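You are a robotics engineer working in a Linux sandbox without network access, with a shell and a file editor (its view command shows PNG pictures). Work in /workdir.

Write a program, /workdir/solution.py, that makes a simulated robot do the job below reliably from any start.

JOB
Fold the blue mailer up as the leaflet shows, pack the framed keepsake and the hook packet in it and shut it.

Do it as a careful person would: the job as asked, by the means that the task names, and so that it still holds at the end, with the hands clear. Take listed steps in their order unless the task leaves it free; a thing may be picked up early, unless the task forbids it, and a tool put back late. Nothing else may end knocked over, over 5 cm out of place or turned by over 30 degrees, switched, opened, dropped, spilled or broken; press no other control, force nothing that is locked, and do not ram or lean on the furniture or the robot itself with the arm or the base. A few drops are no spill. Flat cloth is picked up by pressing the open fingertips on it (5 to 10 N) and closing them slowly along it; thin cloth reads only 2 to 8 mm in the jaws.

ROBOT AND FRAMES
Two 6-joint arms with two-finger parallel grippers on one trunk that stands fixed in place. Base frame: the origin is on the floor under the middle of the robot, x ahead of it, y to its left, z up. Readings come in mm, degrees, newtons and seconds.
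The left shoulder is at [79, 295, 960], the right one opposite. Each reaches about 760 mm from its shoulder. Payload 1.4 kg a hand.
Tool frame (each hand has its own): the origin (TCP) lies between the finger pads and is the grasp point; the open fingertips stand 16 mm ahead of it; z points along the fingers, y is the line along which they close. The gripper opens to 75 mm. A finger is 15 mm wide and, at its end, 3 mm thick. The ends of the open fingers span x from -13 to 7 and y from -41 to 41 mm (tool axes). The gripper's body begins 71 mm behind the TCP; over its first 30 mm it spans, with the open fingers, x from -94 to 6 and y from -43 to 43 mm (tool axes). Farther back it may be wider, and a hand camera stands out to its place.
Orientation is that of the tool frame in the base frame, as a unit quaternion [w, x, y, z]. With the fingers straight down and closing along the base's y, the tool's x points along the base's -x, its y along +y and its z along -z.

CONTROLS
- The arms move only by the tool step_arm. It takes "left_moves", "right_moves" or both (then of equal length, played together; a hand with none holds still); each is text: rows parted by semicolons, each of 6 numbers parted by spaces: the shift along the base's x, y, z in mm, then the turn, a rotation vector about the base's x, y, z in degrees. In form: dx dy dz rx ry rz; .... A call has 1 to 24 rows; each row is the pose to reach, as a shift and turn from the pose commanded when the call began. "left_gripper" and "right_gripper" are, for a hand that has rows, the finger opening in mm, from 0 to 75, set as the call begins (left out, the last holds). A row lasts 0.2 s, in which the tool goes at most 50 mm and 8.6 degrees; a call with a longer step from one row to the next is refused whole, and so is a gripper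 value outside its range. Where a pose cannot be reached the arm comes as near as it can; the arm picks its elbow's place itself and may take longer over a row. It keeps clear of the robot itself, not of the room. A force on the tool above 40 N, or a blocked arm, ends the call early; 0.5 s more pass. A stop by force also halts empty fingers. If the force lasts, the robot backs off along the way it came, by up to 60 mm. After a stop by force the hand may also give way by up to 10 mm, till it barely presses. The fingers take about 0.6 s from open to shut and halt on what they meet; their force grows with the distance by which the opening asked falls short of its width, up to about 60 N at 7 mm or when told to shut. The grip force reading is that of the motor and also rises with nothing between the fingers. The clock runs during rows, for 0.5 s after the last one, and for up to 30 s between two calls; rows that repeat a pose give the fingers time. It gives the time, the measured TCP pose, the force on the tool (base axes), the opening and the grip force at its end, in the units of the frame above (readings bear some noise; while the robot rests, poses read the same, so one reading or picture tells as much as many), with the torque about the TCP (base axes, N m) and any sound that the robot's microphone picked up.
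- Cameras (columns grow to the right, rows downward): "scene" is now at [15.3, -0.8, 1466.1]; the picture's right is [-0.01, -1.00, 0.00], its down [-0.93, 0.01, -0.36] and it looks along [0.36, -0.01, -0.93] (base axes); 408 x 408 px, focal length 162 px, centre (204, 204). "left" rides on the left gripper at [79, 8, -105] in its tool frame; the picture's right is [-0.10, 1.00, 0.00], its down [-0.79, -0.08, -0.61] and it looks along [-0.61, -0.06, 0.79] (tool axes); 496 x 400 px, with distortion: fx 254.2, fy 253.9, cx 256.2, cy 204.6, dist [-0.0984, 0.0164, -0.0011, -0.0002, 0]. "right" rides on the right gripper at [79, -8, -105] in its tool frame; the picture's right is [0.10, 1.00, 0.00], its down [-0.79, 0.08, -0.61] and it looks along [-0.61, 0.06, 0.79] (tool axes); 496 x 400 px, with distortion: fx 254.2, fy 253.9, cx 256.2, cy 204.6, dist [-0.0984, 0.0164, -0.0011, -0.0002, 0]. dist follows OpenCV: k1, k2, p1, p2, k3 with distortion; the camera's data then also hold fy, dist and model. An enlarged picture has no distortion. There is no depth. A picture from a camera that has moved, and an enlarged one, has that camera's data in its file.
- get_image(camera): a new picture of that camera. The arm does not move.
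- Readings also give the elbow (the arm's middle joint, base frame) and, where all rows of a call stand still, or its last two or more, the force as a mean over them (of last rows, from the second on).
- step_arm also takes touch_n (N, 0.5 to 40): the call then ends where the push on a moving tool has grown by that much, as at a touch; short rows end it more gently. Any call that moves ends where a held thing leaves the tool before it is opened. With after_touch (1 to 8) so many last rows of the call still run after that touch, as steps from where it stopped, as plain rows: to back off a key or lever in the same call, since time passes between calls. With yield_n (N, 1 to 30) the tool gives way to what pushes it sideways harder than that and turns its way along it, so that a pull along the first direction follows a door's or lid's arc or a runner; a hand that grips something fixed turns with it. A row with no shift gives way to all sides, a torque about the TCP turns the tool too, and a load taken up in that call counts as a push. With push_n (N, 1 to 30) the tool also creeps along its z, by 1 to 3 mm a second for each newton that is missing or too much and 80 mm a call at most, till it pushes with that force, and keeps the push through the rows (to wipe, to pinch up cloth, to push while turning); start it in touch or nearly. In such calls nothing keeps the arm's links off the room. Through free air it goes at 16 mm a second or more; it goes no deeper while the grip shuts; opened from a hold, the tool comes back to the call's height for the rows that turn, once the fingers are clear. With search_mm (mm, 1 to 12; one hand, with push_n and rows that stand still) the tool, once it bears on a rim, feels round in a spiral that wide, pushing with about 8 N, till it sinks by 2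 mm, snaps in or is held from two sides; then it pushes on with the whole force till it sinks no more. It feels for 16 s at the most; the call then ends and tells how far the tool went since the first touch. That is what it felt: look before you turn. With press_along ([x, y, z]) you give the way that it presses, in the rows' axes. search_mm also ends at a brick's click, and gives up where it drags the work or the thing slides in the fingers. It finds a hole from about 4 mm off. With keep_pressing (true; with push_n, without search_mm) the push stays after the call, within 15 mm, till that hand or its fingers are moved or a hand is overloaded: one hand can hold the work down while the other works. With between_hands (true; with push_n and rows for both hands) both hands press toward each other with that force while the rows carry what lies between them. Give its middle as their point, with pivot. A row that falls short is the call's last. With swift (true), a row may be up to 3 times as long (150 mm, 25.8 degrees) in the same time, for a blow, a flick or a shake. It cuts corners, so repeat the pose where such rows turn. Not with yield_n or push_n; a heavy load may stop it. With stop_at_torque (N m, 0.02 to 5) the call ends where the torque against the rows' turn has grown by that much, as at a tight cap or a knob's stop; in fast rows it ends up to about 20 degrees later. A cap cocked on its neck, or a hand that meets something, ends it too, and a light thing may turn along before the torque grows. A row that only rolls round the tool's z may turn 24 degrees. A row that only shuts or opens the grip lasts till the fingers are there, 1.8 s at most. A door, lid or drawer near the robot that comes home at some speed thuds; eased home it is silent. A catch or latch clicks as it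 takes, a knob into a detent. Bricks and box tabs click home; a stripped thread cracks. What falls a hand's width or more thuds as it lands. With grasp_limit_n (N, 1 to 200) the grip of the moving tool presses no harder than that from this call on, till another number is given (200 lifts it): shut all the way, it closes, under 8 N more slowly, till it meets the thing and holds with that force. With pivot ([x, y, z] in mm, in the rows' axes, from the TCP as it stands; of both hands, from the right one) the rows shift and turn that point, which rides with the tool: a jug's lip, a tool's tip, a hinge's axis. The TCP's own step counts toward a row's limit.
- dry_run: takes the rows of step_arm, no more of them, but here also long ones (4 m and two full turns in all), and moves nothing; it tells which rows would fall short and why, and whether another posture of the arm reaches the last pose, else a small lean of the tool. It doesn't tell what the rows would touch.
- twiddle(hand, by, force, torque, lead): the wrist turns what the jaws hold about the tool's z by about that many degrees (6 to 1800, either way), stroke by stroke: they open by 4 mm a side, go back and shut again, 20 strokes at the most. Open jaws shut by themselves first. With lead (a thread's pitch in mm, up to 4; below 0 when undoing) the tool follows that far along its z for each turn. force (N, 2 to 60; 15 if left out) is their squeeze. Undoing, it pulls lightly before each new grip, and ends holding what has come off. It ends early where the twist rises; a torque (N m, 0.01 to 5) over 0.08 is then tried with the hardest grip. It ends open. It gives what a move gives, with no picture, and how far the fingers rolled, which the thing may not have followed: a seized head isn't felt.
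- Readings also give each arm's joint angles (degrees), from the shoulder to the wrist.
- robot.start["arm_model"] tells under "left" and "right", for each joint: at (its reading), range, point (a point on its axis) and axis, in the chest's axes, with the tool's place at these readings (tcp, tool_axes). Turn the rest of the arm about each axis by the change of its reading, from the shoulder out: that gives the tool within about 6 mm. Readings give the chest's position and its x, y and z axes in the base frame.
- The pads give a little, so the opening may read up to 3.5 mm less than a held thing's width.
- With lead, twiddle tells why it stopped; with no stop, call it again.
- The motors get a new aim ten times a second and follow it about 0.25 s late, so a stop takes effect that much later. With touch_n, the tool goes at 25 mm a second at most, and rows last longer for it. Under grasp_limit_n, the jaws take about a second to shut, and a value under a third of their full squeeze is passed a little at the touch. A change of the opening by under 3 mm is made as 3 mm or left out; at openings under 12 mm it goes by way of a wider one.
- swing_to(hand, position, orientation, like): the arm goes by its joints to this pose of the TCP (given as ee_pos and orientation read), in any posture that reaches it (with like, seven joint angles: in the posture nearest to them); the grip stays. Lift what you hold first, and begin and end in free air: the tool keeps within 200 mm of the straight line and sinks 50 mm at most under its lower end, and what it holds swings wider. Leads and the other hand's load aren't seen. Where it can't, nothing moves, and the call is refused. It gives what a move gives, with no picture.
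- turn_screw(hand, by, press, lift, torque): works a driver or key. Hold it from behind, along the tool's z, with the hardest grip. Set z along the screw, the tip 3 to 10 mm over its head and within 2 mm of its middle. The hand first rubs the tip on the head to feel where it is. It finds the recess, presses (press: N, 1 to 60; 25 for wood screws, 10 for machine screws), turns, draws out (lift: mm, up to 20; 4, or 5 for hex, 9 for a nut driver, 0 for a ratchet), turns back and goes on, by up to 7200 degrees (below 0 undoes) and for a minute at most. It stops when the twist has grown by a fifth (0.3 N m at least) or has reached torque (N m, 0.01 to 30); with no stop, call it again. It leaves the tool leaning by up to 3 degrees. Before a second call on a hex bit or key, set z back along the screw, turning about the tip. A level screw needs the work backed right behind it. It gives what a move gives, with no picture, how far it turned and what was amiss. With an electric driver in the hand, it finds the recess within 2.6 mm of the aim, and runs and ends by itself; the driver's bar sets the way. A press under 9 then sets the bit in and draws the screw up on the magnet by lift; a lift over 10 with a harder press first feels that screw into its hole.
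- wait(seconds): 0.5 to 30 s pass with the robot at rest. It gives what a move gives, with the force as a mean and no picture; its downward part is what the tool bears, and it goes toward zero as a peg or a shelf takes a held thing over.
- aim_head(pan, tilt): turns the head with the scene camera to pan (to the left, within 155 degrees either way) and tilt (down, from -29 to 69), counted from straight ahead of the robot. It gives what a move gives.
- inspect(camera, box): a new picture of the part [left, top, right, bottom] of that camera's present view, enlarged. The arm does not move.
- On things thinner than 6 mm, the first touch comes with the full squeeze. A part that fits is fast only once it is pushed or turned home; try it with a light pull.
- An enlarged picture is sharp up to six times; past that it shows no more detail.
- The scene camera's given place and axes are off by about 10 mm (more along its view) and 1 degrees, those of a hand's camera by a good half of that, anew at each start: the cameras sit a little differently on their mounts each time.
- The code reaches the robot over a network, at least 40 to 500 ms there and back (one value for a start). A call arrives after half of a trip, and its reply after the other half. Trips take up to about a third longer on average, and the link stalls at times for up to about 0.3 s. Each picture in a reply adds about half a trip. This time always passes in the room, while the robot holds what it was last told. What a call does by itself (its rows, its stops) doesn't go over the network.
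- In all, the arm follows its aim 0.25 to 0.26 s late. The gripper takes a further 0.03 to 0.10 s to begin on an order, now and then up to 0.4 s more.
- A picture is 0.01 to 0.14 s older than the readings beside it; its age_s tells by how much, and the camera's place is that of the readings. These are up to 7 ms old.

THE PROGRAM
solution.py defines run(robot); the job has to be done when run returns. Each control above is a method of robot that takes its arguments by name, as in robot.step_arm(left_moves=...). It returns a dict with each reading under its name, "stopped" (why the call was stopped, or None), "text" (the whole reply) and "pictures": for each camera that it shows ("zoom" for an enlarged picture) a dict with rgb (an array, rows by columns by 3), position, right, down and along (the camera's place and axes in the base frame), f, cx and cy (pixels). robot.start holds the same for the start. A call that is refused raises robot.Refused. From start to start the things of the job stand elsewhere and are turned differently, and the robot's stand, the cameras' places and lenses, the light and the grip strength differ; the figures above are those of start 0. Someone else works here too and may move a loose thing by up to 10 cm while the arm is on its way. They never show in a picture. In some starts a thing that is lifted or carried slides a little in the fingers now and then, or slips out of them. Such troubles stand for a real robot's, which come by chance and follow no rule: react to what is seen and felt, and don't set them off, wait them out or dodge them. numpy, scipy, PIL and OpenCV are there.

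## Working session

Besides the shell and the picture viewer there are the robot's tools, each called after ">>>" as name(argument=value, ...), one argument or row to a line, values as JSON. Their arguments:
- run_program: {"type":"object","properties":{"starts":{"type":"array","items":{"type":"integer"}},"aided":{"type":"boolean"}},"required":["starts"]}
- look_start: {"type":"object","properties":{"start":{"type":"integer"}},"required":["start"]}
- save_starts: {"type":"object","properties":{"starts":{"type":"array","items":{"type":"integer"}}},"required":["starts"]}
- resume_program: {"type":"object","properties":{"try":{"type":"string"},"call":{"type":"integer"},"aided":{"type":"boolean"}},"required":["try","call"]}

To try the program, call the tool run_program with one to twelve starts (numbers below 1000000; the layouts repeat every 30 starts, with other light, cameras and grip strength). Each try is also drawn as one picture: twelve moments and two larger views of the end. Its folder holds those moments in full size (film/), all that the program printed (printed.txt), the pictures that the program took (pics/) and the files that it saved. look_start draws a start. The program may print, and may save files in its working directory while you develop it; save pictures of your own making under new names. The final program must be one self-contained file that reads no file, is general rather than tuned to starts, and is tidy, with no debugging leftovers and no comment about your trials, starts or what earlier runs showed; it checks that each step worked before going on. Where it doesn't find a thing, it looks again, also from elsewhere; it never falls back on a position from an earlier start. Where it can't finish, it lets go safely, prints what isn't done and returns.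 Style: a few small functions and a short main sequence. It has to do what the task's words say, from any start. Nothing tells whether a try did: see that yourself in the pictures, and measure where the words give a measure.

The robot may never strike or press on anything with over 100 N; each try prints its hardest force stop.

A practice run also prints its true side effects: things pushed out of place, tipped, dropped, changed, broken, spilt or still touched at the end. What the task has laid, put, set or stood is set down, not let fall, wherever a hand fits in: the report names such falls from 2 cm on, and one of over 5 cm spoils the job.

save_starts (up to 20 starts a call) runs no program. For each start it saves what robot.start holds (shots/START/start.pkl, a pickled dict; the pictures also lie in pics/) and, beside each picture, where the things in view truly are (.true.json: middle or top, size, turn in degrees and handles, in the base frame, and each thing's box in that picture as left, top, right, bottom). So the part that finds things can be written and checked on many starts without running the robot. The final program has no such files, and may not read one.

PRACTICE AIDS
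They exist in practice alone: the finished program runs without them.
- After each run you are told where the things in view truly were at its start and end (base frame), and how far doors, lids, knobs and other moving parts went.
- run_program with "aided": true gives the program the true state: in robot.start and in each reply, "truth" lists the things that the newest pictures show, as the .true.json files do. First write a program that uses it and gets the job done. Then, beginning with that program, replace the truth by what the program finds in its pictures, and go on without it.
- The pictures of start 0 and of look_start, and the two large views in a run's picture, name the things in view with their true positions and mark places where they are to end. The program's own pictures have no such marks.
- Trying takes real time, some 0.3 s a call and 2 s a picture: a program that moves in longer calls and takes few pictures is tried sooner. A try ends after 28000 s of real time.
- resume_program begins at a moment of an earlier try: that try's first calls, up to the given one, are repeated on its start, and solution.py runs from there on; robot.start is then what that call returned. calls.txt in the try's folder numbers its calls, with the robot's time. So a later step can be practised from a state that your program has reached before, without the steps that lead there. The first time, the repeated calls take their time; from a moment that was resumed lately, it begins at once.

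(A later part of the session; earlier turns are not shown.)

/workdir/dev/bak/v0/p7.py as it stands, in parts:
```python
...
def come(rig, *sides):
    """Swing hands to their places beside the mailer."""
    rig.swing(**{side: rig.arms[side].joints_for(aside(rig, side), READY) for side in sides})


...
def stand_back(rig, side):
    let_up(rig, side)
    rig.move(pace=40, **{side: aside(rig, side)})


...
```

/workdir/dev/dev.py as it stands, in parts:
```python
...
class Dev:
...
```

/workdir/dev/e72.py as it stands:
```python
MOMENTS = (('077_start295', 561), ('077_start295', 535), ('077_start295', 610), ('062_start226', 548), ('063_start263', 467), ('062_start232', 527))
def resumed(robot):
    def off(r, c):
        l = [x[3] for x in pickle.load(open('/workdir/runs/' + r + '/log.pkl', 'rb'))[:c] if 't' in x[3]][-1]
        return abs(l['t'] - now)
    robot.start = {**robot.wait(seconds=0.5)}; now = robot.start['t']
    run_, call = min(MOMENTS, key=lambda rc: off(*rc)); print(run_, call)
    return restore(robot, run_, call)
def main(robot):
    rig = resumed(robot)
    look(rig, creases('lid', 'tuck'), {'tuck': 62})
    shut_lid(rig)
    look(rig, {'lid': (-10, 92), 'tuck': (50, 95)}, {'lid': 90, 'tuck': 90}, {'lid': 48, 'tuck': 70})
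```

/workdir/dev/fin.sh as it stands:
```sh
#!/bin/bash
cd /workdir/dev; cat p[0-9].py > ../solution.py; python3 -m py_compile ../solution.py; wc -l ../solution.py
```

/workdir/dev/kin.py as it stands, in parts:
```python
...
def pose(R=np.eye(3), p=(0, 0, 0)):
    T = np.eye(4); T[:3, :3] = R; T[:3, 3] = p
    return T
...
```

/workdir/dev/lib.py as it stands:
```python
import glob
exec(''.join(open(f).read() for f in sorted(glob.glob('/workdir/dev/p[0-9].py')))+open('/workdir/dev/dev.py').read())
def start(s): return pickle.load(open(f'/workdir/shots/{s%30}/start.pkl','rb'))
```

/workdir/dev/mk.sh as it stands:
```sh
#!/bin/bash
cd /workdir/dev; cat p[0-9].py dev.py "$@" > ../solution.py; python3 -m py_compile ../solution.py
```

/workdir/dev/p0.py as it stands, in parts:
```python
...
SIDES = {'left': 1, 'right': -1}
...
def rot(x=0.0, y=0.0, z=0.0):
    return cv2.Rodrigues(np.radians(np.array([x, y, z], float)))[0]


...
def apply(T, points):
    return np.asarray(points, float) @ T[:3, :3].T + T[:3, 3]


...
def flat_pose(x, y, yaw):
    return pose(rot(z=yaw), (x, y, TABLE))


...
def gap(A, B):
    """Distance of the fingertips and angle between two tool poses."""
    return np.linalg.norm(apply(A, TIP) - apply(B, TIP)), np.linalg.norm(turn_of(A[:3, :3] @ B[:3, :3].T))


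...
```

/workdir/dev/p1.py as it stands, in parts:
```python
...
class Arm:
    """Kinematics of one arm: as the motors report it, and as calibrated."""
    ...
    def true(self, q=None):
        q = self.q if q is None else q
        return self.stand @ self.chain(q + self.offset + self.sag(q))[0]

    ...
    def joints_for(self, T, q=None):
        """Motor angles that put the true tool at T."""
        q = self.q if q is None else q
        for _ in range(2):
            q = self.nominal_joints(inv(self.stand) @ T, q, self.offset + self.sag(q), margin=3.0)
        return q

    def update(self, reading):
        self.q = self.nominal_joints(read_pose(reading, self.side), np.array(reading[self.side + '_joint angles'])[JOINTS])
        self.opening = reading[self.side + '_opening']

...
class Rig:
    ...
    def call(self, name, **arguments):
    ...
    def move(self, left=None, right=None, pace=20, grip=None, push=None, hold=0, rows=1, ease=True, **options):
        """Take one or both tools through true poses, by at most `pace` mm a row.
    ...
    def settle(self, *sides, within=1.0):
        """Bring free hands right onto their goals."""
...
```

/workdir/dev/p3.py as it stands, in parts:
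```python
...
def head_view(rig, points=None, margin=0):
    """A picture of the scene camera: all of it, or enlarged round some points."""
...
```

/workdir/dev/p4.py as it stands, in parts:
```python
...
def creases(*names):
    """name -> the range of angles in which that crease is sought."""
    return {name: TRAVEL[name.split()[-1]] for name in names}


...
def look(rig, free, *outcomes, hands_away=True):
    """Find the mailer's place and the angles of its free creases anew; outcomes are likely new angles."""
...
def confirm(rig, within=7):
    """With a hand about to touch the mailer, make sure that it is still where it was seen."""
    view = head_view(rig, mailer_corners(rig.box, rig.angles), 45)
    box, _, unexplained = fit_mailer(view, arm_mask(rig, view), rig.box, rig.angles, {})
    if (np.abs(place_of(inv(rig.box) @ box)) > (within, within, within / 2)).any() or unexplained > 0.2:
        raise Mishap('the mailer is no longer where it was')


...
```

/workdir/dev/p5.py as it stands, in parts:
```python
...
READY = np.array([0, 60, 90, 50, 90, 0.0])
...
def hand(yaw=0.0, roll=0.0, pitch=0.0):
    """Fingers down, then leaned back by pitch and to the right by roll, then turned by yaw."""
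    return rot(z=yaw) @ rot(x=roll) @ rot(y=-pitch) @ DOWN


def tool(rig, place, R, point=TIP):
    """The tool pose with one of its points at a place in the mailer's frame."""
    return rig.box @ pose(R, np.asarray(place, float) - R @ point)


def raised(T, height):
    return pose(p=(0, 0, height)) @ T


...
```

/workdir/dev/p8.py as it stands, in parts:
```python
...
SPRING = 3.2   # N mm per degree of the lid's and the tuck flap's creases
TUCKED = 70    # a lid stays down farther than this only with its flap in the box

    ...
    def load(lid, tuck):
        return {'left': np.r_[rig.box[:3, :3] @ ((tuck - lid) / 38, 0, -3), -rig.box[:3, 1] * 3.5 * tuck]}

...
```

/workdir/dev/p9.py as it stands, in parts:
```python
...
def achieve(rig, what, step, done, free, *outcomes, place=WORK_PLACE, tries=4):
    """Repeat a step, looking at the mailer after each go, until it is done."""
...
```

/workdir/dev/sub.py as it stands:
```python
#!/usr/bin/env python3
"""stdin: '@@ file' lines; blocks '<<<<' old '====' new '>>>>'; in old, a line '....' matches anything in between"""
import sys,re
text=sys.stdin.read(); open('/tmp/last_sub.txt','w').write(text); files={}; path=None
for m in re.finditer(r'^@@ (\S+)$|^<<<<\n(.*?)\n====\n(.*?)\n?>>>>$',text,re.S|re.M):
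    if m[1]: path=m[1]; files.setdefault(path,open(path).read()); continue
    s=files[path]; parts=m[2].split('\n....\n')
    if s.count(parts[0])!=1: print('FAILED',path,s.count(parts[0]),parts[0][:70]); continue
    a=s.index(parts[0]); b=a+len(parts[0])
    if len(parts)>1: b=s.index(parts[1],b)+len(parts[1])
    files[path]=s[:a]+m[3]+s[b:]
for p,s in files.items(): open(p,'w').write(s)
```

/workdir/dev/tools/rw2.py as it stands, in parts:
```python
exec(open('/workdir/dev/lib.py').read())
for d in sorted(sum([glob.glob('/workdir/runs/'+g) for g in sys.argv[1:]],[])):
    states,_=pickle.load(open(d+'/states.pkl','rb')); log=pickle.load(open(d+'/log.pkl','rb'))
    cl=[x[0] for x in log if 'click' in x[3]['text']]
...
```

```bash
cd /workdir/dev; cat > tools/rw3.py <<'EOF'
exec(open('/workdir/dev/lib.py').read())
for d in sorted(sum([glob.glob('/workdir/runs/'+g) for g in sys.argv[1:]],[])):
    try: states,_=pickle.load(open(d+'/states.pkl','rb')); log=pickle.load(open(d+'/log.pkl','rb'))
    except Exception: continue
    cl=[(x[0],x[3]['text'].count('click')) for x in log if 'click' in x[3]['text']]
    if not cl: continue
    t=pickle.loads(states[max(states)])[3]
    print(d.split('runs/')[1].replace('start',''),' '.join('%d×%d'%c for c in cl),'|',' | '.join('%.1f %.1f %.1f'%(t.get(s+' outer',0),t.get(s+' rim',0),t.get(s+' inner',0)) for s in ('right','left')))
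EOF
python3 tools/rw3.py '06[23]_*' '077*' '082_*'; python3 - <<'EOF'
import pickle
log=pickle.load(open('/workdir/runs/082_start308/log.pkl','rb'))
for x in log[::-1]:
    t=[t for t in x[3].get('truth',[]) if 'right wall top' in t['name'] or 'right inner' in t['name']]
    if len(t)==2: print(x[0],t); break
EOF
```

```text
062_217 298×2 331×2 | 89.6 80.8 98.5 | 89.6 80.6 98.6
062_218 347×2 395×2 | 89.6 94.0 85.3 | 89.6 80.7 98.6
062_222 391×2 433×2 | 89.6 80.9 98.4 | 89.6 80.6 98.6
062_223 265×2 305×2 | 89.6 81.4 97.8 | 89.6 80.4 98.8
062_224 356×2 387×2 | 89.6 81.3 98.0 | 89.6 80.2 99.0
062_226 332×2 367×2 | 89.6 81.6 97.7 | 89.6 80.3 98.9
062_227 275×2 308×2 | 89.6 80.6 98.6 | 89.6 80.2 99.0
062_228 360×2 390×2 | 89.6 83.5 95.8 | 89.6 80.7 98.5
062_230 335×2 417×2 | 89.6 80.5 98.7 | 89.6 80.3 99.0
062_232 319×2 363×2 | 89.6 82.5 96.7 | 89.6 80.9 98.3
062_233 269×2 303×2 | 89.6 81.4 97.8 | 89.6 80.9 98.3
062_234 380×2 425×2 | 89.6 80.2 99.0 | 89.6 81.5 97.8
063_241 377×2 414×2 | 89.6 81.2 98.1 | 89.6 80.8 98.5
063_242 344×2 376×2 | 89.6 81.4 97.8 | 89.6 81.1 98.2
063_243 356×2 387×2 | 89.6 80.3 98.9 | 89.6 80.5 98.7
063_245 364×2 399×2 | 89.6 81.5 97.8 | 89.6 80.5 98.8
063_246 289×2 330×2 | 89.6 80.3 98.9 | 89.6 80.5 98.8
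063_248 313×2 365×2 | 89.6 80.5 98.8 | 89.6 80.2 99.1
063_249 352×2 386×2 | 89.6 82.1 97.2 | 89.6 80.5 98.7
063_251 381×2 412×2 | 89.6 80.3 98.9 | 89.6 80.7 98.5
063_252 439×2 473×2 | 89.6 80.5 98.7 | 89.6 81.1 98.1
063_263 266×2 299×2 | 89.6 81.0 98.2 | 89.6 80.4 98.8
063_264 291×2 336×2 | 89.6 80.3 99.0 | 89.6 81.4 97.8
077_295 312×2 354×2 | 89.6 81.8 97.4 | 89.6 81.1 98.1
082_300 374×2 412×2 | 89.5 89.5 89.8 | 89.6 81.2 98.0
082_301 290×2 320×2 | 89.6 92.8 86.5 | 89.6 80.7 98.6
082_302 343×2 375×2 | 89.5 87.1 92.2 | 89.6 80.6 98.6
082_303 321×2 353×2 | 89.6 80.7 98.5 | 89.6 80.5 98.7
082_304 360×2 390×2 | 89.6 80.8 98.4 | 89.6 80.5 98.7
082_305 328×2 362×2 | 89.5 87.1 92.3 | 89.6 80.3 99.0
082_306 305×2 335×2 | 89.6 81.2 98.1 | 89.6 80.4 98.8
082_307 295×2 327×2 | 89.6 81.1 98.1 | 89.6 80.6 98.6
082_308 352×2 396×2 | 89.7 78.6 100.6 | 89.6 80.5 98.7
082_309 342×2 385×2 | 89.6 80.5 98.8 | 89.6 80.8 98.5
612 [{'name': 'blue mailer right wall top', 'centre': [432.0, 4.0, 803.0], 'moves': 'turns', 'axis': [-1.0, -0.04, 0.0], 'pivot': [433.0, 1.0, 802.0], 'now': 78.6, 'shut_open': [90.0, 0.0]}, {'name': 'blue mailer right inner wall', 'centre': [432.0, 8.0, 774.0], 'handles': [[432.0, 9.0, 752.0]], 'moves': 'turns', 'axis': [-1.0, -0.04, 0.0], 'pivot': [432.0, 7.0, 804.0], 'now': 100.6, 'shut_open': [90.0, 0.0]}]
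```

```bash
cd /workdir/dev; cat >> p7.py <<'EOF'


def press_home(rig, side):
    """Press on the inner edge of a locked wall's top, which drives its tabs right down into their slots."""
    s = SIDES[side]
    on_top = tool(rig, (-10, 96 * s, 64), hand(-90 * s))
    come(rig, side, pose(p=rig.box[:3, :3] @ (-10, 130 * s, 70)) @ on_top)
    rig.move(grip={side: 0}, grasp_limit_n=200, **{side: [raised(on_top, 40), raised(on_top, 9)]})
    rig.settle(side)
    confirm(rig)
    for force in (4, 14, 22):
        rig.move(push={side: (0, 0, -force)}, pace=5, rows=3, **{side: on_top})
    rig.call('wait', seconds=5)
    stand_back(rig, side)
EOF
grep -n '' ../runs/082_start308/out.txt | sed -n '/locking the left/,/packing the goods/p' | cut -c1-140
cat > e74.py <<'EOF'
def walls(rig, tag):
    head_view(rig, apply(rig.box, (0, 0, 30)), 190)
    print(tag, ' | '.join('%.1f %.1f%s %.1f' % (Dev.true[s + ' outer'], Dev.true[s + ' rim'], '' if s + ' rim' in Dev.fresh else '?', Dev.true[s + ' inner']) for s in ('right', 'left')))
def main(robot):
    rig = resumed(robot)
    look(rig, creases('lid')); walls(rig, 'before')
    for side in ('right', 'left'):
        Dev.trace = (side,); press_home(rig, side); Dev.trace = (); walls(rig, side)
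    look(rig, creases('lid'))
EOF
```

```text
43:== locking the left wall 359
44:   STOP 378 stopped in row 3 (left hand): the held thing left the tool; the commanded pose is now the measured one
45:   NOTE 396 heard: click, click
46:#399 clicks 4 | F=89 B=89 lfe=90 lbe=90? lo=90 lr=80? li=99
47:#404 look bad 0.000 at [419 104   1] moved [ 0.4 -1.2  0. ] err [ 0.8 -1.1 -0.2] | L=0(-1)
48:== packing the goods 404
```

```bash
cd /workdir/dev; sed -i "s/('062_start226', 548)/('082_start308', 404)/" e72.py; ./mk.sh e72.py e74.py; cat > tools/ph.py <<'EOF'
exec(open('/workdir/dev/lib.py').read())
states,_=pickle.load(open('/workdir/runs/082_start308/states.pkl','rb'))
st,ad,_,true,things=pickle.loads(states[404])
class R: pass
rig=R()
for place in ((395,90,0),(350,30,0),(440,30,4),(440,200,-4),(350,230,0)):
  rig.box=flat_pose(*place)
  for side,s in SIDES.items():
    a=Arm.__new__(Arm); a.__dict__.update(ad[side])
    on=tool(rig, (-10, 96 * s, 64), hand(-90 * s)); out=[]
    for T in (pose(p=rig.box[:3, :3] @ (-10, 130 * s, 70)) @ on, on, raised(on,120)):
        q=a.joints_for(T,READY); out.append('%s %s'%(np.round(q).astype(int),np.round(gap(a.true(q),T)).astype(int)))
    print(place,side[0],*out)
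EOF
python3 tools/ph.py | tr -s ' '
```

```text
(395, 90, 0) l [ 4 14 109 56 89 -84] [0 0] [ 25 30 105 44 89 -63] [0 0] [ 25 21 88 70 89 -63] [0 0]
(395, 90, 0) r [ 33 24 95 58 88 -55] [0 0] [ 46 49 70 57 88 -42] [0 0] [ 46 48 44 84 88 -42] [0 0]
(350, 30, 0) l [ 17 8 117 54 89 -71] [0 0] [ 37 28 107 44 88 -51] [0 0] [ 37 20 90 69 88 -51] [0 0]
(350, 30, 0) r [ 28 10 114 53 88 -60] [0 0] [ 44 33 98 45 88 -43] [0 0] [ 44 26 80 70 88 -43] [0 0]
(440, 30, 4) l [ 13 23 97 59 89 -70] [0 0] [ 30 42 84 53 88 -54] [0 0] [ 30 37 64 77 88 -54] [0 0]
(440, 30, 4) r [ 21 30 86 60 88 -71] [0 0] [ 36 48 72 57 88 -55] [0 0] [ 36 47 46 83 88 -56] [0 0]
(440, 200, -4) l [ -13 28 90 61 89 -105] [0 0] [ 6 33 100 46 89 -85] [0 0] [ 6 25 83 71 89 -85] [0 0]
(440, 200, -4) r [ 42 47 57 72 88 -41] [0 0] [ 51 70 29 65 89 -34] [ 0 12] [ 51 57 29 70 89 -35] [ 0 21]
(350, 230, 0) l [ -23 10 115 55 89 -111] [0 0] [ 3 15 127 38 89 -85] [0 0] [ 3 4 109 66 89 -85] [0 0]
(350, 230, 0) r [ 52 38 73 65 88 -36] [0 0] [ 59 70 29 71 88 -29] [0 6] [ 60 56 29 76 89 -29] [ 0 15]
```

>>> resume_program(
  try="082_start308",
  call=404,
  aided=true,
)

```text
start 308: the program ran to its end; ended at 1064 s after 39 calls; force stops 0; side effects: none; picture: runs/083_start308/film.png
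truly, at the start (base frame, mm): blue mailer middle [484.0, 198.0, 741.0], turned -81.0 degrees; framed keepsake middle [496.0, -135.0, 754.0], turned 94.0 degrees; blue mailer inside top [488.0, 199.0, 743.0], turned -81.0 degrees; hook packet middle [601.0, -134.0, 754.0], turned 85.0 degrees; blue mailer left front ear middle [374.0, 309.0, 741.0], turned to -0.0 degrees (shut 90.0, open 0.0); blue mailer left inner wall middle [451.0, 396.0, 741.0], turned to 0.0 degrees (shut 90.0, open 0.0); blue mailer left wall top middle [457.0, 364.0, 741.0], turned to 0.0 degrees (shut 90.0, open 0.0); blue mailer left outer wall middle [462.0, 330.0, 741.0], turned to 0.0 degrees (shut 90.0, open 0.0); blue mailer front wall middle [393.0, 183.0, 741.0], turned to 0.0 degrees (shut 90.0, open 0.0); blue mailer left back ear middle [553.0, 338.0, 741.0], turned to 0.0 degrees (shut 90.0, open 0.0); goods board middle [541.0, -134.0, 743.0], turned 90.0 degrees
truly, at the end (base frame, mm): blue mailer middle [430.0, 105.0, 741.0], turned -90.0 degrees; framed keepsake middle [496.0, -135.0, 754.0], turned 94.0 degrees; blue mailer inside top [434.0, 105.0, 743.0], turned -90.0 degrees; hook packet middle [601.0, -134.0, 754.0], turned 85.0 degrees; blue mailer left front ear middle [395.0, 205.0, 771.0], turned to 89.5 degrees (shut 90.0, open 0.0); blue mailer left wall top middle [430.0, 205.0, 803.0], turned to 80.4 degrees (shut 90.0, open 0.0); blue mailer left lid wing middle [493.0, 220.0, 864.0], turned to 1.1 degrees (shut 90.0, open 0.0); blue mailer left outer wall middle [430.0, 209.0, 772.0], turned to 89.6 degrees (shut 90.0, open 0.0); blue mailer left inner wall middle [430.0, 201.0, 774.0], turned to 98.8 degrees (shut 90.0, open 0.0); blue mailer left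 back ear middle [464.0, 205.0, 771.0], turned to 89.5 degrees (shut 90.0, open 0.0); blue mailer front wall middle [368.0, 105.0, 772.0], turned to 89.4 degrees (shut 90.0, open 0.0); blue mailer tuck flap middle [496.0, 105.0, 949.0], turned to -0.1 degrees (shut 90.0, open 0.0); blue mailer lid middle [494.0, 105.0, 862.0], turned to -0.7 degrees (shut 90.0, open 0.0)
truly, parts that move: blue mailer left front ear turns from 90 (shut) to 0 (open) degrees: -0 at the start, -6.3 to 147.5 on the way, 89.5 at the end; blue mailer left inner wall turns from 90 (shut) to 0 (open) degrees: 0 at the start, 0 to 109.6 on the way, 98.8 at the end; blue mailer left wall top turns from 90 (shut) to 0 (open) degrees: 0 at the start, 0 to 99.7 on the way, 80.4 at the end; blue mailer left outer wall turns from 90 (shut) to 0 (open) degrees: 0 at the start, 0 to 90.4 on the way, 89.6 at the end; blue mailer front wall turns from 90 (shut) to 0 (open) degrees: 0 at the start, 0 to 137.8 on the way, 89.4 at the end; blue mailer left back ear turns from 90 (shut) to 0 (open) degrees: 0 at the start, -5.9 to 144.7 on the way, 89.5 at the end; blue mailer left lid wing turns from 90 (shut) to 0 (open) degrees: 0 at the start, 0 to 1.2 on the way, 1.1 at the end; blue mailer back wall turns from 90 (shut) to 0 (open) degrees: -0 at the start, -0.8 to 143.5 on the way, 89.3 at the end
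```

```bash
cd /workdir/dev; cut -c1-170 ../runs/083_start308/out.txt
```

```text
082_start308 404
#406 look bad 0.000 at [419 104   1] moved [ 0.3 -1.2 -0. ] err [ 0.8 -1.1 -0.2] | L=0(-1)
before 89.6 78.8? 100.4 | 89.6 80.4 98.8
#409 . | tilt 1 z 2 F=89 B=89 lfe=90? lbe=90? lo=90? lr=80 li=99 rfe=90 rbe=90 ro=90 rr=79 ri=100 | r [ -9.5 -95.7  72.1] e[ 0.5  0.3 -0.9] F[-2 -4  2] o0
#411 . | tilt 1 z 2  | r [-11.7 -97.   71.2] e[-1.7 -1.  -1.8] F[-9 -8  0] o0
#412 . | tilt 1 z 2  | r [-10.1 -95.5  73.4] e[-0.1  0.5  0.4] F[-8 -8 -1] o0
#414 . | L=-3 | r [-12.4 -96.1  62.9] e[-2.4 -0.1 -1.1] F[2 0 9] o0 p[ 0  0 -4]
#415 . |  | r [-11.2 -97.6  62. ] e[-1.2 -1.6 -2. ] F[ 5  5 12] o0 p[  0   0 -14]
#416 . | rr=90 ri=90 | r [-12.8 -96.5  57.5] e[-2.8 -0.5 -6.5] F[-1  0 23] o0 p[  0   0 -22]
#417 held |  | r [-12.6 -96.6  57.5] e[-2.6 -0.6 -6.5] F[-1 -1 23] o0 p[  0   0 -22]
#418 . |  | r [-10.5 -97.5  64.4] e[-0.5 -1.5  0.4] F[-1  0 -1] o0
#419 . |  | r [ -7.1 -95.4 183.3] e[ 2.9  0.6 -0.7] F[7 9 2] o0
#420 . |  | r [  -9.9 -240.   168.9] e[ 0.1  0.  -1.1] F[6 3 1] o0
right 89.5 89.6 89.8 | 89.6 80.4 98.8
#423 . |  | l [-2.  91.8 79. ] e[ 8.  -4.2  6. ] F[-1  1  3] o0
   NOTE 425 the left forearm leant on something, up to 5 N
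#425 . |  | l [-2.4 93.3 79. ] e[ 7.6 -2.7  6. ] F[0 2 4] o0
   NOTE 426 the left forearm leant on something, up to 6 N
#426 . |  | l [-2.6 92.6 78.2] e[ 7.4 -3.4  5.2] F[-1  1  4] o0
   NOTE 427 the left forearm leant on something, up to 6 N
#427 . |  | l [-2.3 93.3 78.5] e[ 7.7 -2.7  5.5] F[-1  1  5] o0
   NOTE 429 the left forearm leant on something, up to 9 N
#429 . | tilt 2 z 3  | l [15.5 87.3 70.7] e[25.5 -8.7  6.7] F[0 2 8] o0 p[ 0  0 -4]
   STOP 430 stopped in row 6 (left hand): the arm was blocked (forearm on something outside); the commanded pose is now the measured one
#432 . | tilt 3 z 4  | l [28.8 81.4 68.7] e[0.7 0.4 0.6] F[ 2 -2  1] o0
   STOP 433 stopped in row 13 (left hand): the arm was blocked (forearm on something outside); the commanded pose is now the measured one
#435 . | tilt 5 z 6  | l [39.8 73.4 63.9] e[0.9 0.8 0.9] F[-1  0  0] o0
#436 held | tilt 5 z 6  | l [39.8 73.4 63.9] e[0.9 0.8 0.9] F[-3  0  0] o0
#437 . | tilt 5 z 6  | l [40.6 72.1 63.4] e[ 1.7 -0.5  0.4] F[-5  3  1] o0
#438 . | L=-1 | l [ 39.5  73.3 183.5] e[0.6 0.7 0.5] F[ 2 -1 -3] o0
#439 . |  | l [ -8.9 240.  169.5] e[ 1.1 -0.  -0.5] F[5 3 1] o0
left 89.5 89.5 89.8 | 89.6 80.4 98.8
#442 look bad 0.000 at [421 103   0] moved [ 2.4 -0.4 -0.9] err [ 1.2 -1.7 -0.1] | L=-1(-1) rr=81(-8?) ri=99(+9?)
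real 87 s
```

```bash
cd /workdir/dev; ./sub.py <<'EOF'
@@ p7.py
<<<<
(-10, 96 * s, 64), hand(-90 * s))
====
(-10, 96 * s, 64), rot(y=-18) @ hand(-90 * s))
>>>>
EOF
sed -i 's/64), hand(-90/64), rot(y=-18) @ hand(-90/' tools/ph.py; python3 tools/ph.py | tr -s ' '; ./mk.sh e72.py e74.py
```

```text
(395, 90, 0) l [ 5 -1 129 33 91 -83] [0 0] [ 29 18 125 20 97 -60] [0 0] [ 29 7 109 48 97 -60] [0 0]
(395, 90, 0) r [ 38 12 114 36 99 -51] [0 0] [ 51 38 92 35 102 -38] [0 0] [ 51 32 74 59 102 -38] [0 0]
(350, 30, 0) l [ 21 -7 135 35 95 -68] [0 0] [ 43 19 124 23 101 -46] [0 0] [ 43 7 108 50 101 -46] [0 0]
(350, 30, 0) r [ 33 -3 131 34 98 -55] [0 0] [ 51 24 115 26 102 -38] [0 0] [ 50 15 99 52 102 -38] [0 0]
(440, 30, 4) l [ 17 9 119 35 95 -68] [0 0] [ 35 31 105 28 100 -50] [0 0] [ 34 22 90 53 100 -51] [0 0]
(440, 30, 4) r [ 23 15 111 34 94 -69] [0 0] [ 40 35 97 29 99 -53] [0 0] [ 40 28 80 53 99 -53] [0 0]
(440, 200, -4) l [ -16 13 113 35 83 -107] [0 0] [ 7 20 123 18 90 -85] [0 0] [ 7 8 107 45 90 -85] [0 0]
(440, 200, -4) r [ 47 34 82 49 102 -37] [0 0] [ 55 72 29 64 104 -30] [0 2] [ 56 58 29 69 104 -33] [ 0 10]
(350, 230, 0) l [ -28 -5 132 35 81 -115] [0 0] [ 3 1 146 14 90 -85] [0 0] [ 3 -13 127 47 90 -85] [0 0]
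(350, 230, 0) r [ 58 28 91 47 104 -31] [0 0] [ 65 64 43 61 105 -24] [0 0] [ 65 58 29 76 105 -26] [0 6]
```

>>> resume_program(
  try="082_start308",
  call=404,
  aided=true,
)

```text
start 308: the program ran to its end; ended at 1050 s after 31 calls; force stops 0; side effects: none; picture: runs/084_start308/film.png
truly, at the start (base frame, mm): blue mailer middle [484.0, 198.0, 741.0], turned -81.0 degrees; framed keepsake middle [496.0, -135.0, 754.0], turned 94.0 degrees; blue mailer inside top [488.0, 199.0, 743.0], turned -81.0 degrees; hook packet middle [601.0, -134.0, 754.0], turned 85.0 degrees; blue mailer left front ear middle [374.0, 309.0, 741.0], turned to -0.0 degrees (shut 90.0, open 0.0); blue mailer left inner wall middle [451.0, 396.0, 741.0], turned to 0.0 degrees (shut 90.0, open 0.0); blue mailer left wall top middle [457.0, 364.0, 741.0], turned to 0.0 degrees (shut 90.0, open 0.0); blue mailer left outer wall middle [462.0, 330.0, 741.0], turned to 0.0 degrees (shut 90.0, open 0.0); blue mailer front wall middle [393.0, 183.0, 741.0], turned to 0.0 degrees (shut 90.0, open 0.0); blue mailer left back ear middle [553.0, 338.0, 741.0], turned to 0.0 degrees (shut 90.0, open 0.0); goods board middle [541.0, -134.0, 743.0], turned 90.0 degrees
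truly, at the end (base frame, mm): blue mailer middle [428.0, 105.0, 741.0], turned -89.0 degrees; framed keepsake middle [496.0, -135.0, 754.0], turned 94.0 degrees; blue mailer inside top [432.0, 106.0, 743.0], turned -89.0 degrees; hook packet middle [601.0, -134.0, 754.0], turned 85.0 degrees; blue mailer left wall top middle [426.0, 206.0, 803.0], turned to 89.6 degrees (shut 90.0, open 0.0); blue mailer left lid wing middle [488.0, 221.0, 864.0], turned to 1.1 degrees (shut 90.0, open 0.0); blue mailer left outer wall middle [426.0, 209.0, 772.0], turned to 89.5 degrees (shut 90.0, open 0.0); blue mailer left inner wall middle [426.0, 202.0, 773.0], turned to 89.7 degrees (shut 90.0, open 0.0); blue mailer front wall middle [366.0, 104.0, 772.0], turned to 89.4 degrees (shut 90.0, open 0.0); blue mailer tuck flap middle [491.0, 107.0, 949.0], turned to -0.0 degrees (shut 90.0, open 0.0); blue mailer lid middle [491.0, 107.0, 862.0], turned to 0.3 degrees (shut 90.0, open 0.0)
truly, parts that move: blue mailer left front ear turns from 90 (shut) to 0 (open) degrees: -0 at the start, -0 to -0 on the way, -0 at the end; blue mailer left inner wall turns from 90 (shut) to 0 (open) degrees: 0 at the start, 0 to 98.8 on the way, 89.7 at the end; blue mailer left wall top turns from 90 (shut) to 0 (open) degrees: 0 at the start, 0 to 90.7 on the way, 89.6 at the end; blue mailer left outer wall turns from 90 (shut) to 0 (open) degrees: 0 at the start, 0 to 89.6 on the way, 89.5 at the end; blue mailer front wall turns from 90 (shut) to 0 (open) degrees: 0 at the start, 0 to 89.4 on the way, 89.4 at the end; blue mailer left back ear turns from 90 (shut) to 0 (open) degrees: 0 at the start, 0 to 0 on the way, 0 at the end; blue mailer left lid wing turns from 90 (shut)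 to 0 (open) degrees: 1.1 at the start, 1.1 to 1.1 on the way, 1.1 at the end; blue mailer tuck flap turns from 90 (shut) to 0 (open) degrees: -0 at the start, -0 to -0 on the way, -0 at the end
```

```bash
cd /workdir/dev; cut -c1-170 ../runs/084_start308/out.txt
```

```text
082_start308 404
#406 look bad 0.000 at [419 104   1] moved [ 0.3 -1.2  0. ] err [ 0.8 -1.2 -0.2] | L=0(-1)
before 89.6 78.8? 100.4 | 89.6 80.4 98.8
#409 . | F=89 B=89 lfe=90? lbe=90? lo=90 lr=80 li=99 rfe=90? rbe=90? ro=90 rr=79 ri=100 | r [-10.5 -96.4  72.6] e[-0.5 -0.4 -0.4] F[-1 -2  2] o0
#412 . |  | r [-11.5 -98.   62.8] e[-1.5 -2.  -1.2] F[0 1 8] o0 p[ 0  0 -4]
#413 . |  | r [-12.3 -97.9  60.1] e[-2.3 -1.9 -3.9] F[-5 -2 15] o0 p[  0   0 -14]
#414 . | rr=83 ri=97 | r [-13.6 -98.1  58.9] e[-3.6 -2.1 -5.1] F[-2 -1 16] o0 p[  0   0 -22]
#415 held |  | r [-13.7 -98.2  58.8] e[-3.7 -2.2 -5.2] F[-2 -1 17] o0 p[  0   0 -22]
#416 . |  | r [ -8.2 -98.3  66.2] e[ 1.8 -2.3  2.2] F[ 1  1 -2] o0
#417 . |  | r [-11.4 -95.9 185.1] e[-1.4  0.1  1.1] F[ 0 -1 -4] o0
#418 . |  | r [  -9.4 -239.8  169.4] e[ 0.6  0.2 -0.6] F[7 2 1] o0
right 89.6 82.6 96.6 | 89.6 80.4 98.8
#421 . |  | l [-9.5 97.  73.9] e[0.5 1.  0.9] F[2 2 3] o0
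#423 . |  | l [-10.8  96.   73.4] e[-0.8  0.   0.4] F[-5  4  0] o0
#425 . |  | l [-13.5  97.5  64.6] e[-3.5  1.5  0.6] F[-1  0 10] o0 p[ 0  0 -4]
#426 . | lr=89 li=92 | l [-14.4  98.   61.9] e[-4.4  2.  -2.1] F[-3  0 18] o0 p[  0   0 -14]
#427 . | lr=91 li=90 | l [-15.8  99.2  61.1] e[-5.8  3.2 -2.9] F[-1 -1 18] o0 p[  0   0 -22]
#428 held |  | l [-16.   99.3  61. ] e[-6.   3.3 -3. ] F[-2 -1 18] o0 p[  0   0 -22]
#429 . |  | l [-9.3 96.3 67.1] e[0.7 0.3 3.1] F[-1  1 -3] o0
#430 . |  | l [ -9.9  96.2 184.4] e[0.1 0.2 0.4] F[-1  0 -3] o0
#431 . |  | l [-12.1 238.7 170.8] e[-2.1 -1.3  0.8] F[-5 -3  0] o0
left 89.6 82.6 96.6 | 89.5 89.6 89.7
#434 look bad 0.000 at [419 104   1] moved [ 0.5  0.  -0.1] err [ 1.3 -1.1 -0.2] | L=0(+0) lr=81(-9) li=99(+9)
real 62 s
```

```bash
cd /workdir/dev; ./sub.py <<'EOF'
@@ p7.py
<<<<
    for force in (4, 14, 22):
====
    for force in (4, 14, 22, 28):
>>>>
@@ p9.py
<<<<
dict(zip(chain, (88, 60, 80))), tries=3)
====
dict(zip(chain, (88, 60, 80))), tries=3)
    loose = list(SIDES)

    def press_next(rig):
        press_home(rig, loose[-1])
        loose.pop()

    achieve(rig, 'pressing the side walls home', press_next, lambda: not loose, creases('lid'), tries=5)
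>>>>
EOF
sed -i "s/^LOCKED = .*/LOCKED = {'outer': 90, 'rim': 85, 'inner': 95, 'front ear': 90, 'back ear': 90}/" p7.py; ./mk.sh e72.py e74.py
```

```text
(no output)
```

>>> resume_program(
  try="082_start308",
  call=404,
  aided=true,
)

```text
start 308: the program ran to its end; ended at 1057 s after 35 calls; force stops 0; side effects: none; picture: runs/085_start308/film.png
truly, at the start (base frame, mm): blue mailer middle [484.0, 198.0, 741.0], turned -81.0 degrees; framed keepsake middle [496.0, -135.0, 754.0], turned 94.0 degrees; blue mailer inside top [488.0, 199.0, 743.0], turned -81.0 degrees; hook packet middle [601.0, -134.0, 754.0], turned 85.0 degrees; blue mailer left front ear middle [374.0, 309.0, 741.0], turned to -0.0 degrees (shut 90.0, open 0.0); blue mailer left inner wall middle [451.0, 396.0, 741.0], turned to 0.0 degrees (shut 90.0, open 0.0); blue mailer left wall top middle [457.0, 364.0, 741.0], turned to 0.0 degrees (shut 90.0, open 0.0); blue mailer left outer wall middle [462.0, 330.0, 741.0], turned to 0.0 degrees (shut 90.0, open 0.0); blue mailer front wall middle [393.0, 183.0, 741.0], turned to 0.0 degrees (shut 90.0, open 0.0); blue mailer left back ear middle [553.0, 338.0, 741.0], turned to 0.0 degrees (shut 90.0, open 0.0); goods board middle [541.0, -134.0, 743.0], turned 90.0 degrees
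truly, at the end (base frame, mm): blue mailer middle [420.0, 103.0, 741.0], turned -88.0 degrees; framed keepsake middle [496.0, -135.0, 754.0], turned 94.0 degrees; blue mailer inside top [424.0, 103.0, 743.0], turned -88.0 degrees; hook packet middle [601.0, -134.0, 754.0], turned 85.0 degrees; blue mailer left wall top middle [418.0, 203.0, 803.0], turned to 90.0 degrees (shut 90.0, open 0.0); blue mailer left lid wing middle [479.0, 220.0, 864.0], turned to 1.1 degrees (shut 90.0, open 0.0); blue mailer left outer wall middle [418.0, 207.0, 772.0], turned to 89.5 degrees (shut 90.0, open 0.0); blue mailer left inner wall middle [418.0, 200.0, 772.0], turned to 89.3 degrees (shut 90.0, open 0.0); blue mailer front wall middle [359.0, 102.0, 772.0], turned to 89.4 degrees (shut 90.0, open 0.0); blue mailer tuck flap middle [483.0, 105.0, 949.0], turned to -0.0 degrees (shut 90.0, open 0.0); blue mailer lid middle [483.0, 105.0, 862.0], turned to 0.3 degrees (shut 90.0, open 0.0)
truly, parts that move: blue mailer left front ear turns from 90 (shut) to 0 (open) degrees: -0 at the start, -0 to -0 on the way, -0 at the end; blue mailer left inner wall turns from 90 (shut) to 0 (open) degrees: 0 at the start, 0 to 98.8 on the way, 89.3 at the end; blue mailer left wall top turns from 90 (shut) to 0 (open) degrees: 0 at the start, 0 to 91.2 on the way, 90 at the end; blue mailer left outer wall turns from 90 (shut) to 0 (open) degrees: 0 at the start, 0 to 89.6 on the way, 89.5 at the end; blue mailer front wall turns from 90 (shut) to 0 (open) degrees: 0 at the start, 0 to 89.4 on the way, 89.4 at the end; blue mailer left back ear turns from 90 (shut) to 0 (open) degrees: 0 at the start, 0 to 0 on the way, 0 at the end; blue mailer left lid wing turns from 90 (shut) to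 0 (open) degrees: 1.1 at the start, 1.1 to 1.1 on the way, 1.1 at the end; blue mailer tuck flap turns from 90 (shut) to 0 (open) degrees: -0 at the start, -0 to -0 on the way, -0 at the end
```

```bash
cd /workdir/dev; grep -v ' o0$' ../runs/085_start308/out.txt | cut -c1-150; sed -n '/^def prise_front/,/^def raise_back/p' p6.py
```

```text
082_start308 404
#406 look bad 0.000 at [419 104   1] moved [ 0.3 -1.2  0. ] err [ 0.8 -1.1 -0.2] | L=0(-1)
before 89.6 78.8? 100.4 | 89.6 80.4 98.8
#415 . |  | r [-13.2 -96.3  62.4] e[-3.2 -0.3 -1.6] F[1 2 8] o0 p[ 0  0 -4]
#416 . |  | r [-12.8 -97.8  61.6] e[-2.8 -1.8 -2.4] F[ 0  1 10] o0 p[  0   0 -14]
#417 . |  | r [-15.7 -96.5  59.4] e[-5.7 -0.5 -4.6] F[-1  0 17] o0 p[  0   0 -22]
#418 . | rr=89 ri=92 | r [-16.9 -99.4  55.4] e[-6.9 -3.4 -8.6] F[ 0  1 23] o0 p[  0   0 -28]
#419 held |  | r [-16.9 -99.3  55.2] e[-6.9 -3.3 -8.8] F[-1  2 23] o0 p[  0   0 -28]
right 89.5 88.9 90.4 | 89.6 80.4 98.8
#427 confirm bad 0.000 moved [-3.7 -5.1 -1.4] err [ 1.2 -1.4 -0.5]
#428 . | d(-5 -4 -1)  | l [-13.3  96.2  64.2] e[-3.3  0.2  0.2] F[0 0 9] o0 p[ 0  0 -4]
#429 . | d(-5 -4 -1) lr=89 li=92 | l [-14.2  96.1  62. ] e[-4.2  0.1 -2. ] F[-4  2 17] o0 p[  0   0 -14]
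#430 . | d(-5 -4 -1) lr=90 li=90 | l [-17.4  99.1  60. ] e[-7.4  3.1 -4. ] F[ 1 -1 20] o0 p[  0   0 -22]
#431 . | d(-5 -4 -1)  | l [-20.  100.1  54.7] e[-10.    4.1  -9.3] F[-2  0 28] o0 p[  0   0 -28]
#432 held | d(-5 -4 -1)  | l [-20.  100.   54.7] e[-10.    4.   -9.3] F[-2  0 28] o0 p[  0   0 -28]
left 89.5 88.9 90.4 | 89.5 90.0 89.3
#438 look bad 0.000 at [411 102   1] moved [-7.3 -2.   0.3] err [ 1.5 -1.  -0.8] | L=0(-1) lr=81(-9) li=99(+10) rr=81(-8?) ri=99(+9?)
real 79 s
def prise_front(rig):
    """Lever the flat front wall up by its edge with one finger, while the other presses on the floor."""
    def at(tilt, opening, height=0.0):
        return by_front(rig, -10, CARD / 2 + felt + height, tilt, finger=opening / 2)

    def pressing(force, opening=0.0):
        return {'left': np.r_[0, 0, -force, rig.box[:3, 1] * force * opening / 2]}

    arm, felt = rig.arms['left'], 0.0
    come(rig, 'left')
    rig.move(left=[at(-3, 75, 110), at(-3, 75, 8)], grip={'left': 75}, pace=40, grasp_limit_n=200)
    rig.settle('left', within=2)
    confirm(rig)
    rig.move(left=at(-3, 75, -3), pace=4)
    felt = np.clip((arm.true() - at(-3, 75))[2, 3], 0, 3)
    rig.move(left=at(-3, 75), push=pressing(23), rows=4)
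    rig.move(left=at(-3, 68), grip={'left': 0}, push=pressing(23), grasp_limit_n=18, hold=4)
    most = next((tilt for tilt in range(48, 36, -2) if arm.joints_for(at(tilt, 57))[3] < arm.high[3] - 6), 36)
    for tilt, last in ((most - 12, False), (most, True)):
        rig.move(left=at(tilt, 57), push=pressing(23, 57), pace=32, ease=last, hold=12 * last)
        if arm.opening < 50:
            break
    for opening in np.linspace(max(arm.opening, 0), 74, 4):
        rig.move(left=at(tilt, opening), grip={'left': opening}, push=pressing(6, opening), grasp_limit_n=200, rows=2)
    rig.move(left=at(tilt, 74, 12))
    rig.move(left=[by_front(rig, 62, 50, 0, finger=-35), by_front(rig, 62, 120, 0, finger=-35)])


def raise_front(rig):
    """Push the front wall up by its edge with one finger, and on over so far that it stays standing."""
    def behind(angle, out, up):
        return by_front(rig, 60 * cosd(angle) + out, 60 * sind(angle) + up, 0, 42, -35)

    def resisting(angle, reach):
        return rig.box[:3, :3] @ (sind(angle), 0, cosd(angle)) * (1.4 * angle + 36) / reach

    def on_face(angle, opening=40):
        T = by_front(rig, 44 * cosd(angle) + 2 * sind(angle), 44 * sind(angle) - 2 * cosd(angle), 0, 42, -opening / 2)
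        return T, opening, resisting(angle, 44)

    rest = rig.angles['front']
    under = max(3 - 60 * sind(rest), -22)
    come(rig, 'left')
    rig.move(left=[behind(rest, 8, 90), behind(rest, 8, 25)], grip={'left': 70}, pace=40, grasp_limit_n=200)
    hold_down(rig, 'right', (30, -62), hand(35, 0, 20), 25, 30)
    rig.move(left=[behind(rest, 8, under), behind(rest, -2, under)], pace=10)
    for angle in (45, 65):
        if angle > rest:
            rig.move(left=behind(angle, -3, under), push={'left': resisting(angle, 60)}, pace=6)
    rig.force_through('left', [on_face(88, 70), on_face(100, 55), on_face(115), on_face(130)], most=4, pace=6)
    for angle, force in ((142, (3.3, 0, -4.6)), (151, (4, 0, -9))):
        rig.move(left=on_face(angle)[0], push={'left': rig.box[:3, :3] @ force}, pace=6, rows=4)
    rig.call('wait', seconds=7)
    rig.move(left=[on_face(angle)[0] for angle in (130, 105, 78)] + [raised(on_face(78)[0], 70)])
    stand_back(rig, 'right')
    rig.move(left=aside(rig, 'left'), pace=40)


def grab_front(rig, side='left', pitch=15):
    """Pinch the standing front wall.  Returns the hand's pose in the mailer's frame."""
    angle = rig.angles['front']
    grasp = by_front(rig, 38 * cosd(angle), 38 * sind(angle), angle - 90, pitch, side=side)
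    come(rig, side)
    rig.move(grip={side: 36}, pace=40, grasp_limit_n=200, **{side: [raised(grasp, 90), raised(grasp, 32)]})
    rig.settle(side, within=2)
    confirm(rig)
    rig.move(pace=12, **{side: grasp})
    pinch(rig, side)
    return inv(rig.box) @ grasp


def let_go_front(rig, side='left'):
    rig.move(grip={side: 30}, hold=2)
    rig.move(pace=30, **{side: [raised(rig.arms[side].goal, 90), aside(rig, side)]})


def carry(rig, target):
    """Slide the mailer to a pose by its standing front wall."""
    rig.move(left=target @ grab_front(rig), pace=12, hold=1)
    let_go_front(rig)


def rolled(rig, edge, angle):
    """The mailer's pose when it is tipped sideways about the line v = edge."""
    return rig.box @ about(np.array([0, edge, 0.0]), (-np.sign(edge), 0, 0), angle)


def raise_back(rig):
```

```bash
cd /workdir/dev; ./sub.py <<'EOF'
@@ p7.py
<<<<
    rig.call('wait', seconds=5)
    stand_back(rig, side)
====
    rig.call('wait', seconds=2)
    rig.move(rows=6, **{side: on_top})
    stand_back(rig, side)
>>>>
EOF
./mk.sh e72.py e74.py
```

```text
(no output)
```

>>> resume_program(
  try="082_start308",
  call=404,
  aided=true,
)

```text
start 308: the program ran to its end; ended at 1056 s after 37 calls; force stops 0; side effects: none; picture: runs/086_start308/film.png
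truly, at the start (base frame, mm): blue mailer middle [484.0, 198.0, 741.0], turned -81.0 degrees; framed keepsake middle [496.0, -135.0, 754.0], turned 94.0 degrees; blue mailer inside top [488.0, 199.0, 743.0], turned -81.0 degrees; hook packet middle [601.0, -134.0, 754.0], turned 85.0 degrees; blue mailer left front ear middle [374.0, 309.0, 741.0], turned to -0.0 degrees (shut 90.0, open 0.0); blue mailer left inner wall middle [451.0, 396.0, 741.0], turned to 0.0 degrees (shut 90.0, open 0.0); blue mailer left wall top middle [457.0, 364.0, 741.0], turned to 0.0 degrees (shut 90.0, open 0.0); blue mailer left outer wall middle [462.0, 330.0, 741.0], turned to 0.0 degrees (shut 90.0, open 0.0); blue mailer front wall middle [393.0, 183.0, 741.0], turned to 0.0 degrees (shut 90.0, open 0.0); blue mailer left back ear middle [553.0, 338.0, 741.0], turned to 0.0 degrees (shut 90.0, open 0.0); goods board middle [541.0, -134.0, 743.0], turned 90.0 degrees
truly, at the end (base frame, mm): blue mailer middle [428.0, 106.0, 741.0], turned -89.0 degrees; framed keepsake middle [496.0, -135.0, 754.0], turned 94.0 degrees; blue mailer inside top [432.0, 106.0, 743.0], turned -89.0 degrees; hook packet middle [601.0, -134.0, 754.0], turned 85.0 degrees; blue mailer left wall top middle [426.0, 206.0, 802.0], turned to 91.4 degrees (shut 90.0, open 0.0); blue mailer left lid wing middle [488.0, 222.0, 864.0], turned to 1.1 degrees (shut 90.0, open 0.0); blue mailer left outer wall middle [426.0, 209.0, 772.0], turned to 89.5 degrees (shut 90.0, open 0.0); blue mailer left inner wall middle [426.0, 202.0, 772.0], turned to 87.9 degrees (shut 90.0, open 0.0); blue mailer front wall middle [366.0, 104.0, 772.0], turned to 89.4 degrees (shut 90.0, open 0.0); blue mailer tuck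 flap middle [491.0, 107.0, 949.0], turned to -0.0 degrees (shut 90.0, open 0.0); blue mailer lid middle [491.0, 107.0, 862.0], turned to 0.3 degrees (shut 90.0, open 0.0)
truly, parts that move: blue mailer left front ear turns from 90 (shut) to 0 (open) degrees: -0 at the start, -0 to -0 on the way, -0 at the end; blue mailer left inner wall turns from 90 (shut) to 0 (open) degrees: 0 at the start, 0 to 98.8 on the way, 87.9 at the end; blue mailer left wall top turns from 90 (shut) to 0 (open) degrees: 0 at the start, 0 to 92.5 on the way, 91.4 at the end; blue mailer left outer wall turns from 90 (shut) to 0 (open) degrees: 0 at the start, 0 to 89.6 on the way, 89.5 at the end; blue mailer front wall turns from 90 (shut) to 0 (open) degrees: 0 at the start, 0 to 89.4 on the way, 89.4 at the end; blue mailer left back ear turns from 90 (shut) to 0 (open) degrees: 0 at the start, 0 to 0 on the way, 0 at the end; blue mailer left lid wing turns from 90 (shut) to 0 (open) degrees: 1.1 at the start, 1.1 to 1.1 on the way, 1.1 at the end; blue mailer tuck flap turns from 90 (shut) to 0 (open) degrees: -0 at the start, -0 to -0 on the way, -0 at the end
```

```bash
cd /workdir/dev; grep -E '^(right|left|.*look|.*confirm|.*STOP|.*NOTE)' ../runs/086_start308/out.txt | cut -c1-150; ./fin.sh; md5sum ../solution.py; cp ../solution.py bak/final_c.py; python3 -m pyflakes ../solution.py 2>&1 | head; sed -n '/^def fold_sides/,/^def pack/p;/^def tuck_and_shut/,$p' ../solution.py
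```

```text
#406 look bad 0.000 at [419 104   1] moved [ 0.3 -1.2  0. ] err [ 0.8 -1.2 -0.2] | L=0(-1)
right 89.5 88.8 90.5 | 89.6 80.4 98.8
left 89.5 88.8 90.5 | 89.5 91.4 87.9
#440 look bad 0.000 at [419 104   1] moved [ 0.4  0.3 -0. ] err [ 1.2 -1.9 -0.2] | L=0(+0) lr=81(-10) li=99(+11) rr=81(-8?) ri=99(+8?)
1696 ../solution.py
c92786e3dbec24547ec7f3e604e86571  ../solution.py
python3.13: No module named pyflakes
def fold_sides(rig):
    achieve(rig, 'raising the side walls', bend_sides, folded(rig, 15, *both('outer')), creases('back', 'front', *both('outer')),
            dict.fromkeys(both('outer'), 22))
    for side in ('right', 'left'):
        chain, clicks = [f'{side} {name}' for name in ('outer', 'rim', 'inner')], rig.clicks + 2
        achieve(rig, f'locking the {side} wall', lambda rig: lock_side(rig, side, clicks), lambda: rig.clicks >= clicks,
                lambda: creases('lid') if rig.clicks >= clicks else creases('back', 'front', *chain), dict(zip(chain, (88, 60, 80))), tries=3)
    loose = list(SIDES)

    def press_next(rig):
        press_home(rig, loose[-1])
        loose.pop()

    achieve(rig, 'pressing the side walls home', press_next, lambda: not loose, creases('lid'), tries=5)


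def pack(rig):
def tuck_and_shut(rig):
    """A lid that has sprung half open has missed the box with its flap; then it has to be begun again."""
    if rig.angles['lid'] <= TUCKED:
        achieve(rig, 'opening the lid again', reopen_lid, lambda: rig.angles['lid'] < 28, {'lid': (-20, 70), 'tuck': (10, 80)},
                {'lid': 10, 'tuck': 40}, place=None)
        achieve(rig, 'creasing the tuck flap', crease_tuck, folded(rig, 50, 'tuck'), creases('lid', 'tuck'), {'tuck': 62}, place=BOX_PLACE)
    shut_lid(rig)


def close(rig):
    survey(rig)
    for side in ('right', 'left'):
        wing = f'{side} wing'
        achieve(rig, f'folding the {wing} in', lambda rig: fold_wing(rig, side), folded(rig, 87, wing), creases('lid', 'tuck', wing),
                {wing: 93}, place=BOX_PLACE)
    achieve(rig, 'shutting the lid', tuck_and_shut, lambda: lid_is_shut(rig), {'lid': (-10, 92), 'tuck': (45, 95)}, {'lid': 90, 'tuck': 90},
            {'lid': 52, 'tuck': 55}, place=None)


def run(robot):
    rig = Rig(robot)
    try:
        get_ready(rig)
        fold_walls(rig)
        fold_sides(rig)
        pack(rig)
        close(rig)
    except (GiveUp, robot.Refused) as reason:
        print('The job is not done; it failed at:', reason)
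        withdraw(rig)
```

```bash
cd /workdir/dev; sed -i 's/^TUCKED = 70 /TUCKED = 64 /' p8.py; ./fin.sh; md5sum ../solution.py; cp ../solution.py bak/final_c.py
```

```text
1696 ../solution.py
7a8565b1403b709b832469337bc483eb  ../solution.py
```

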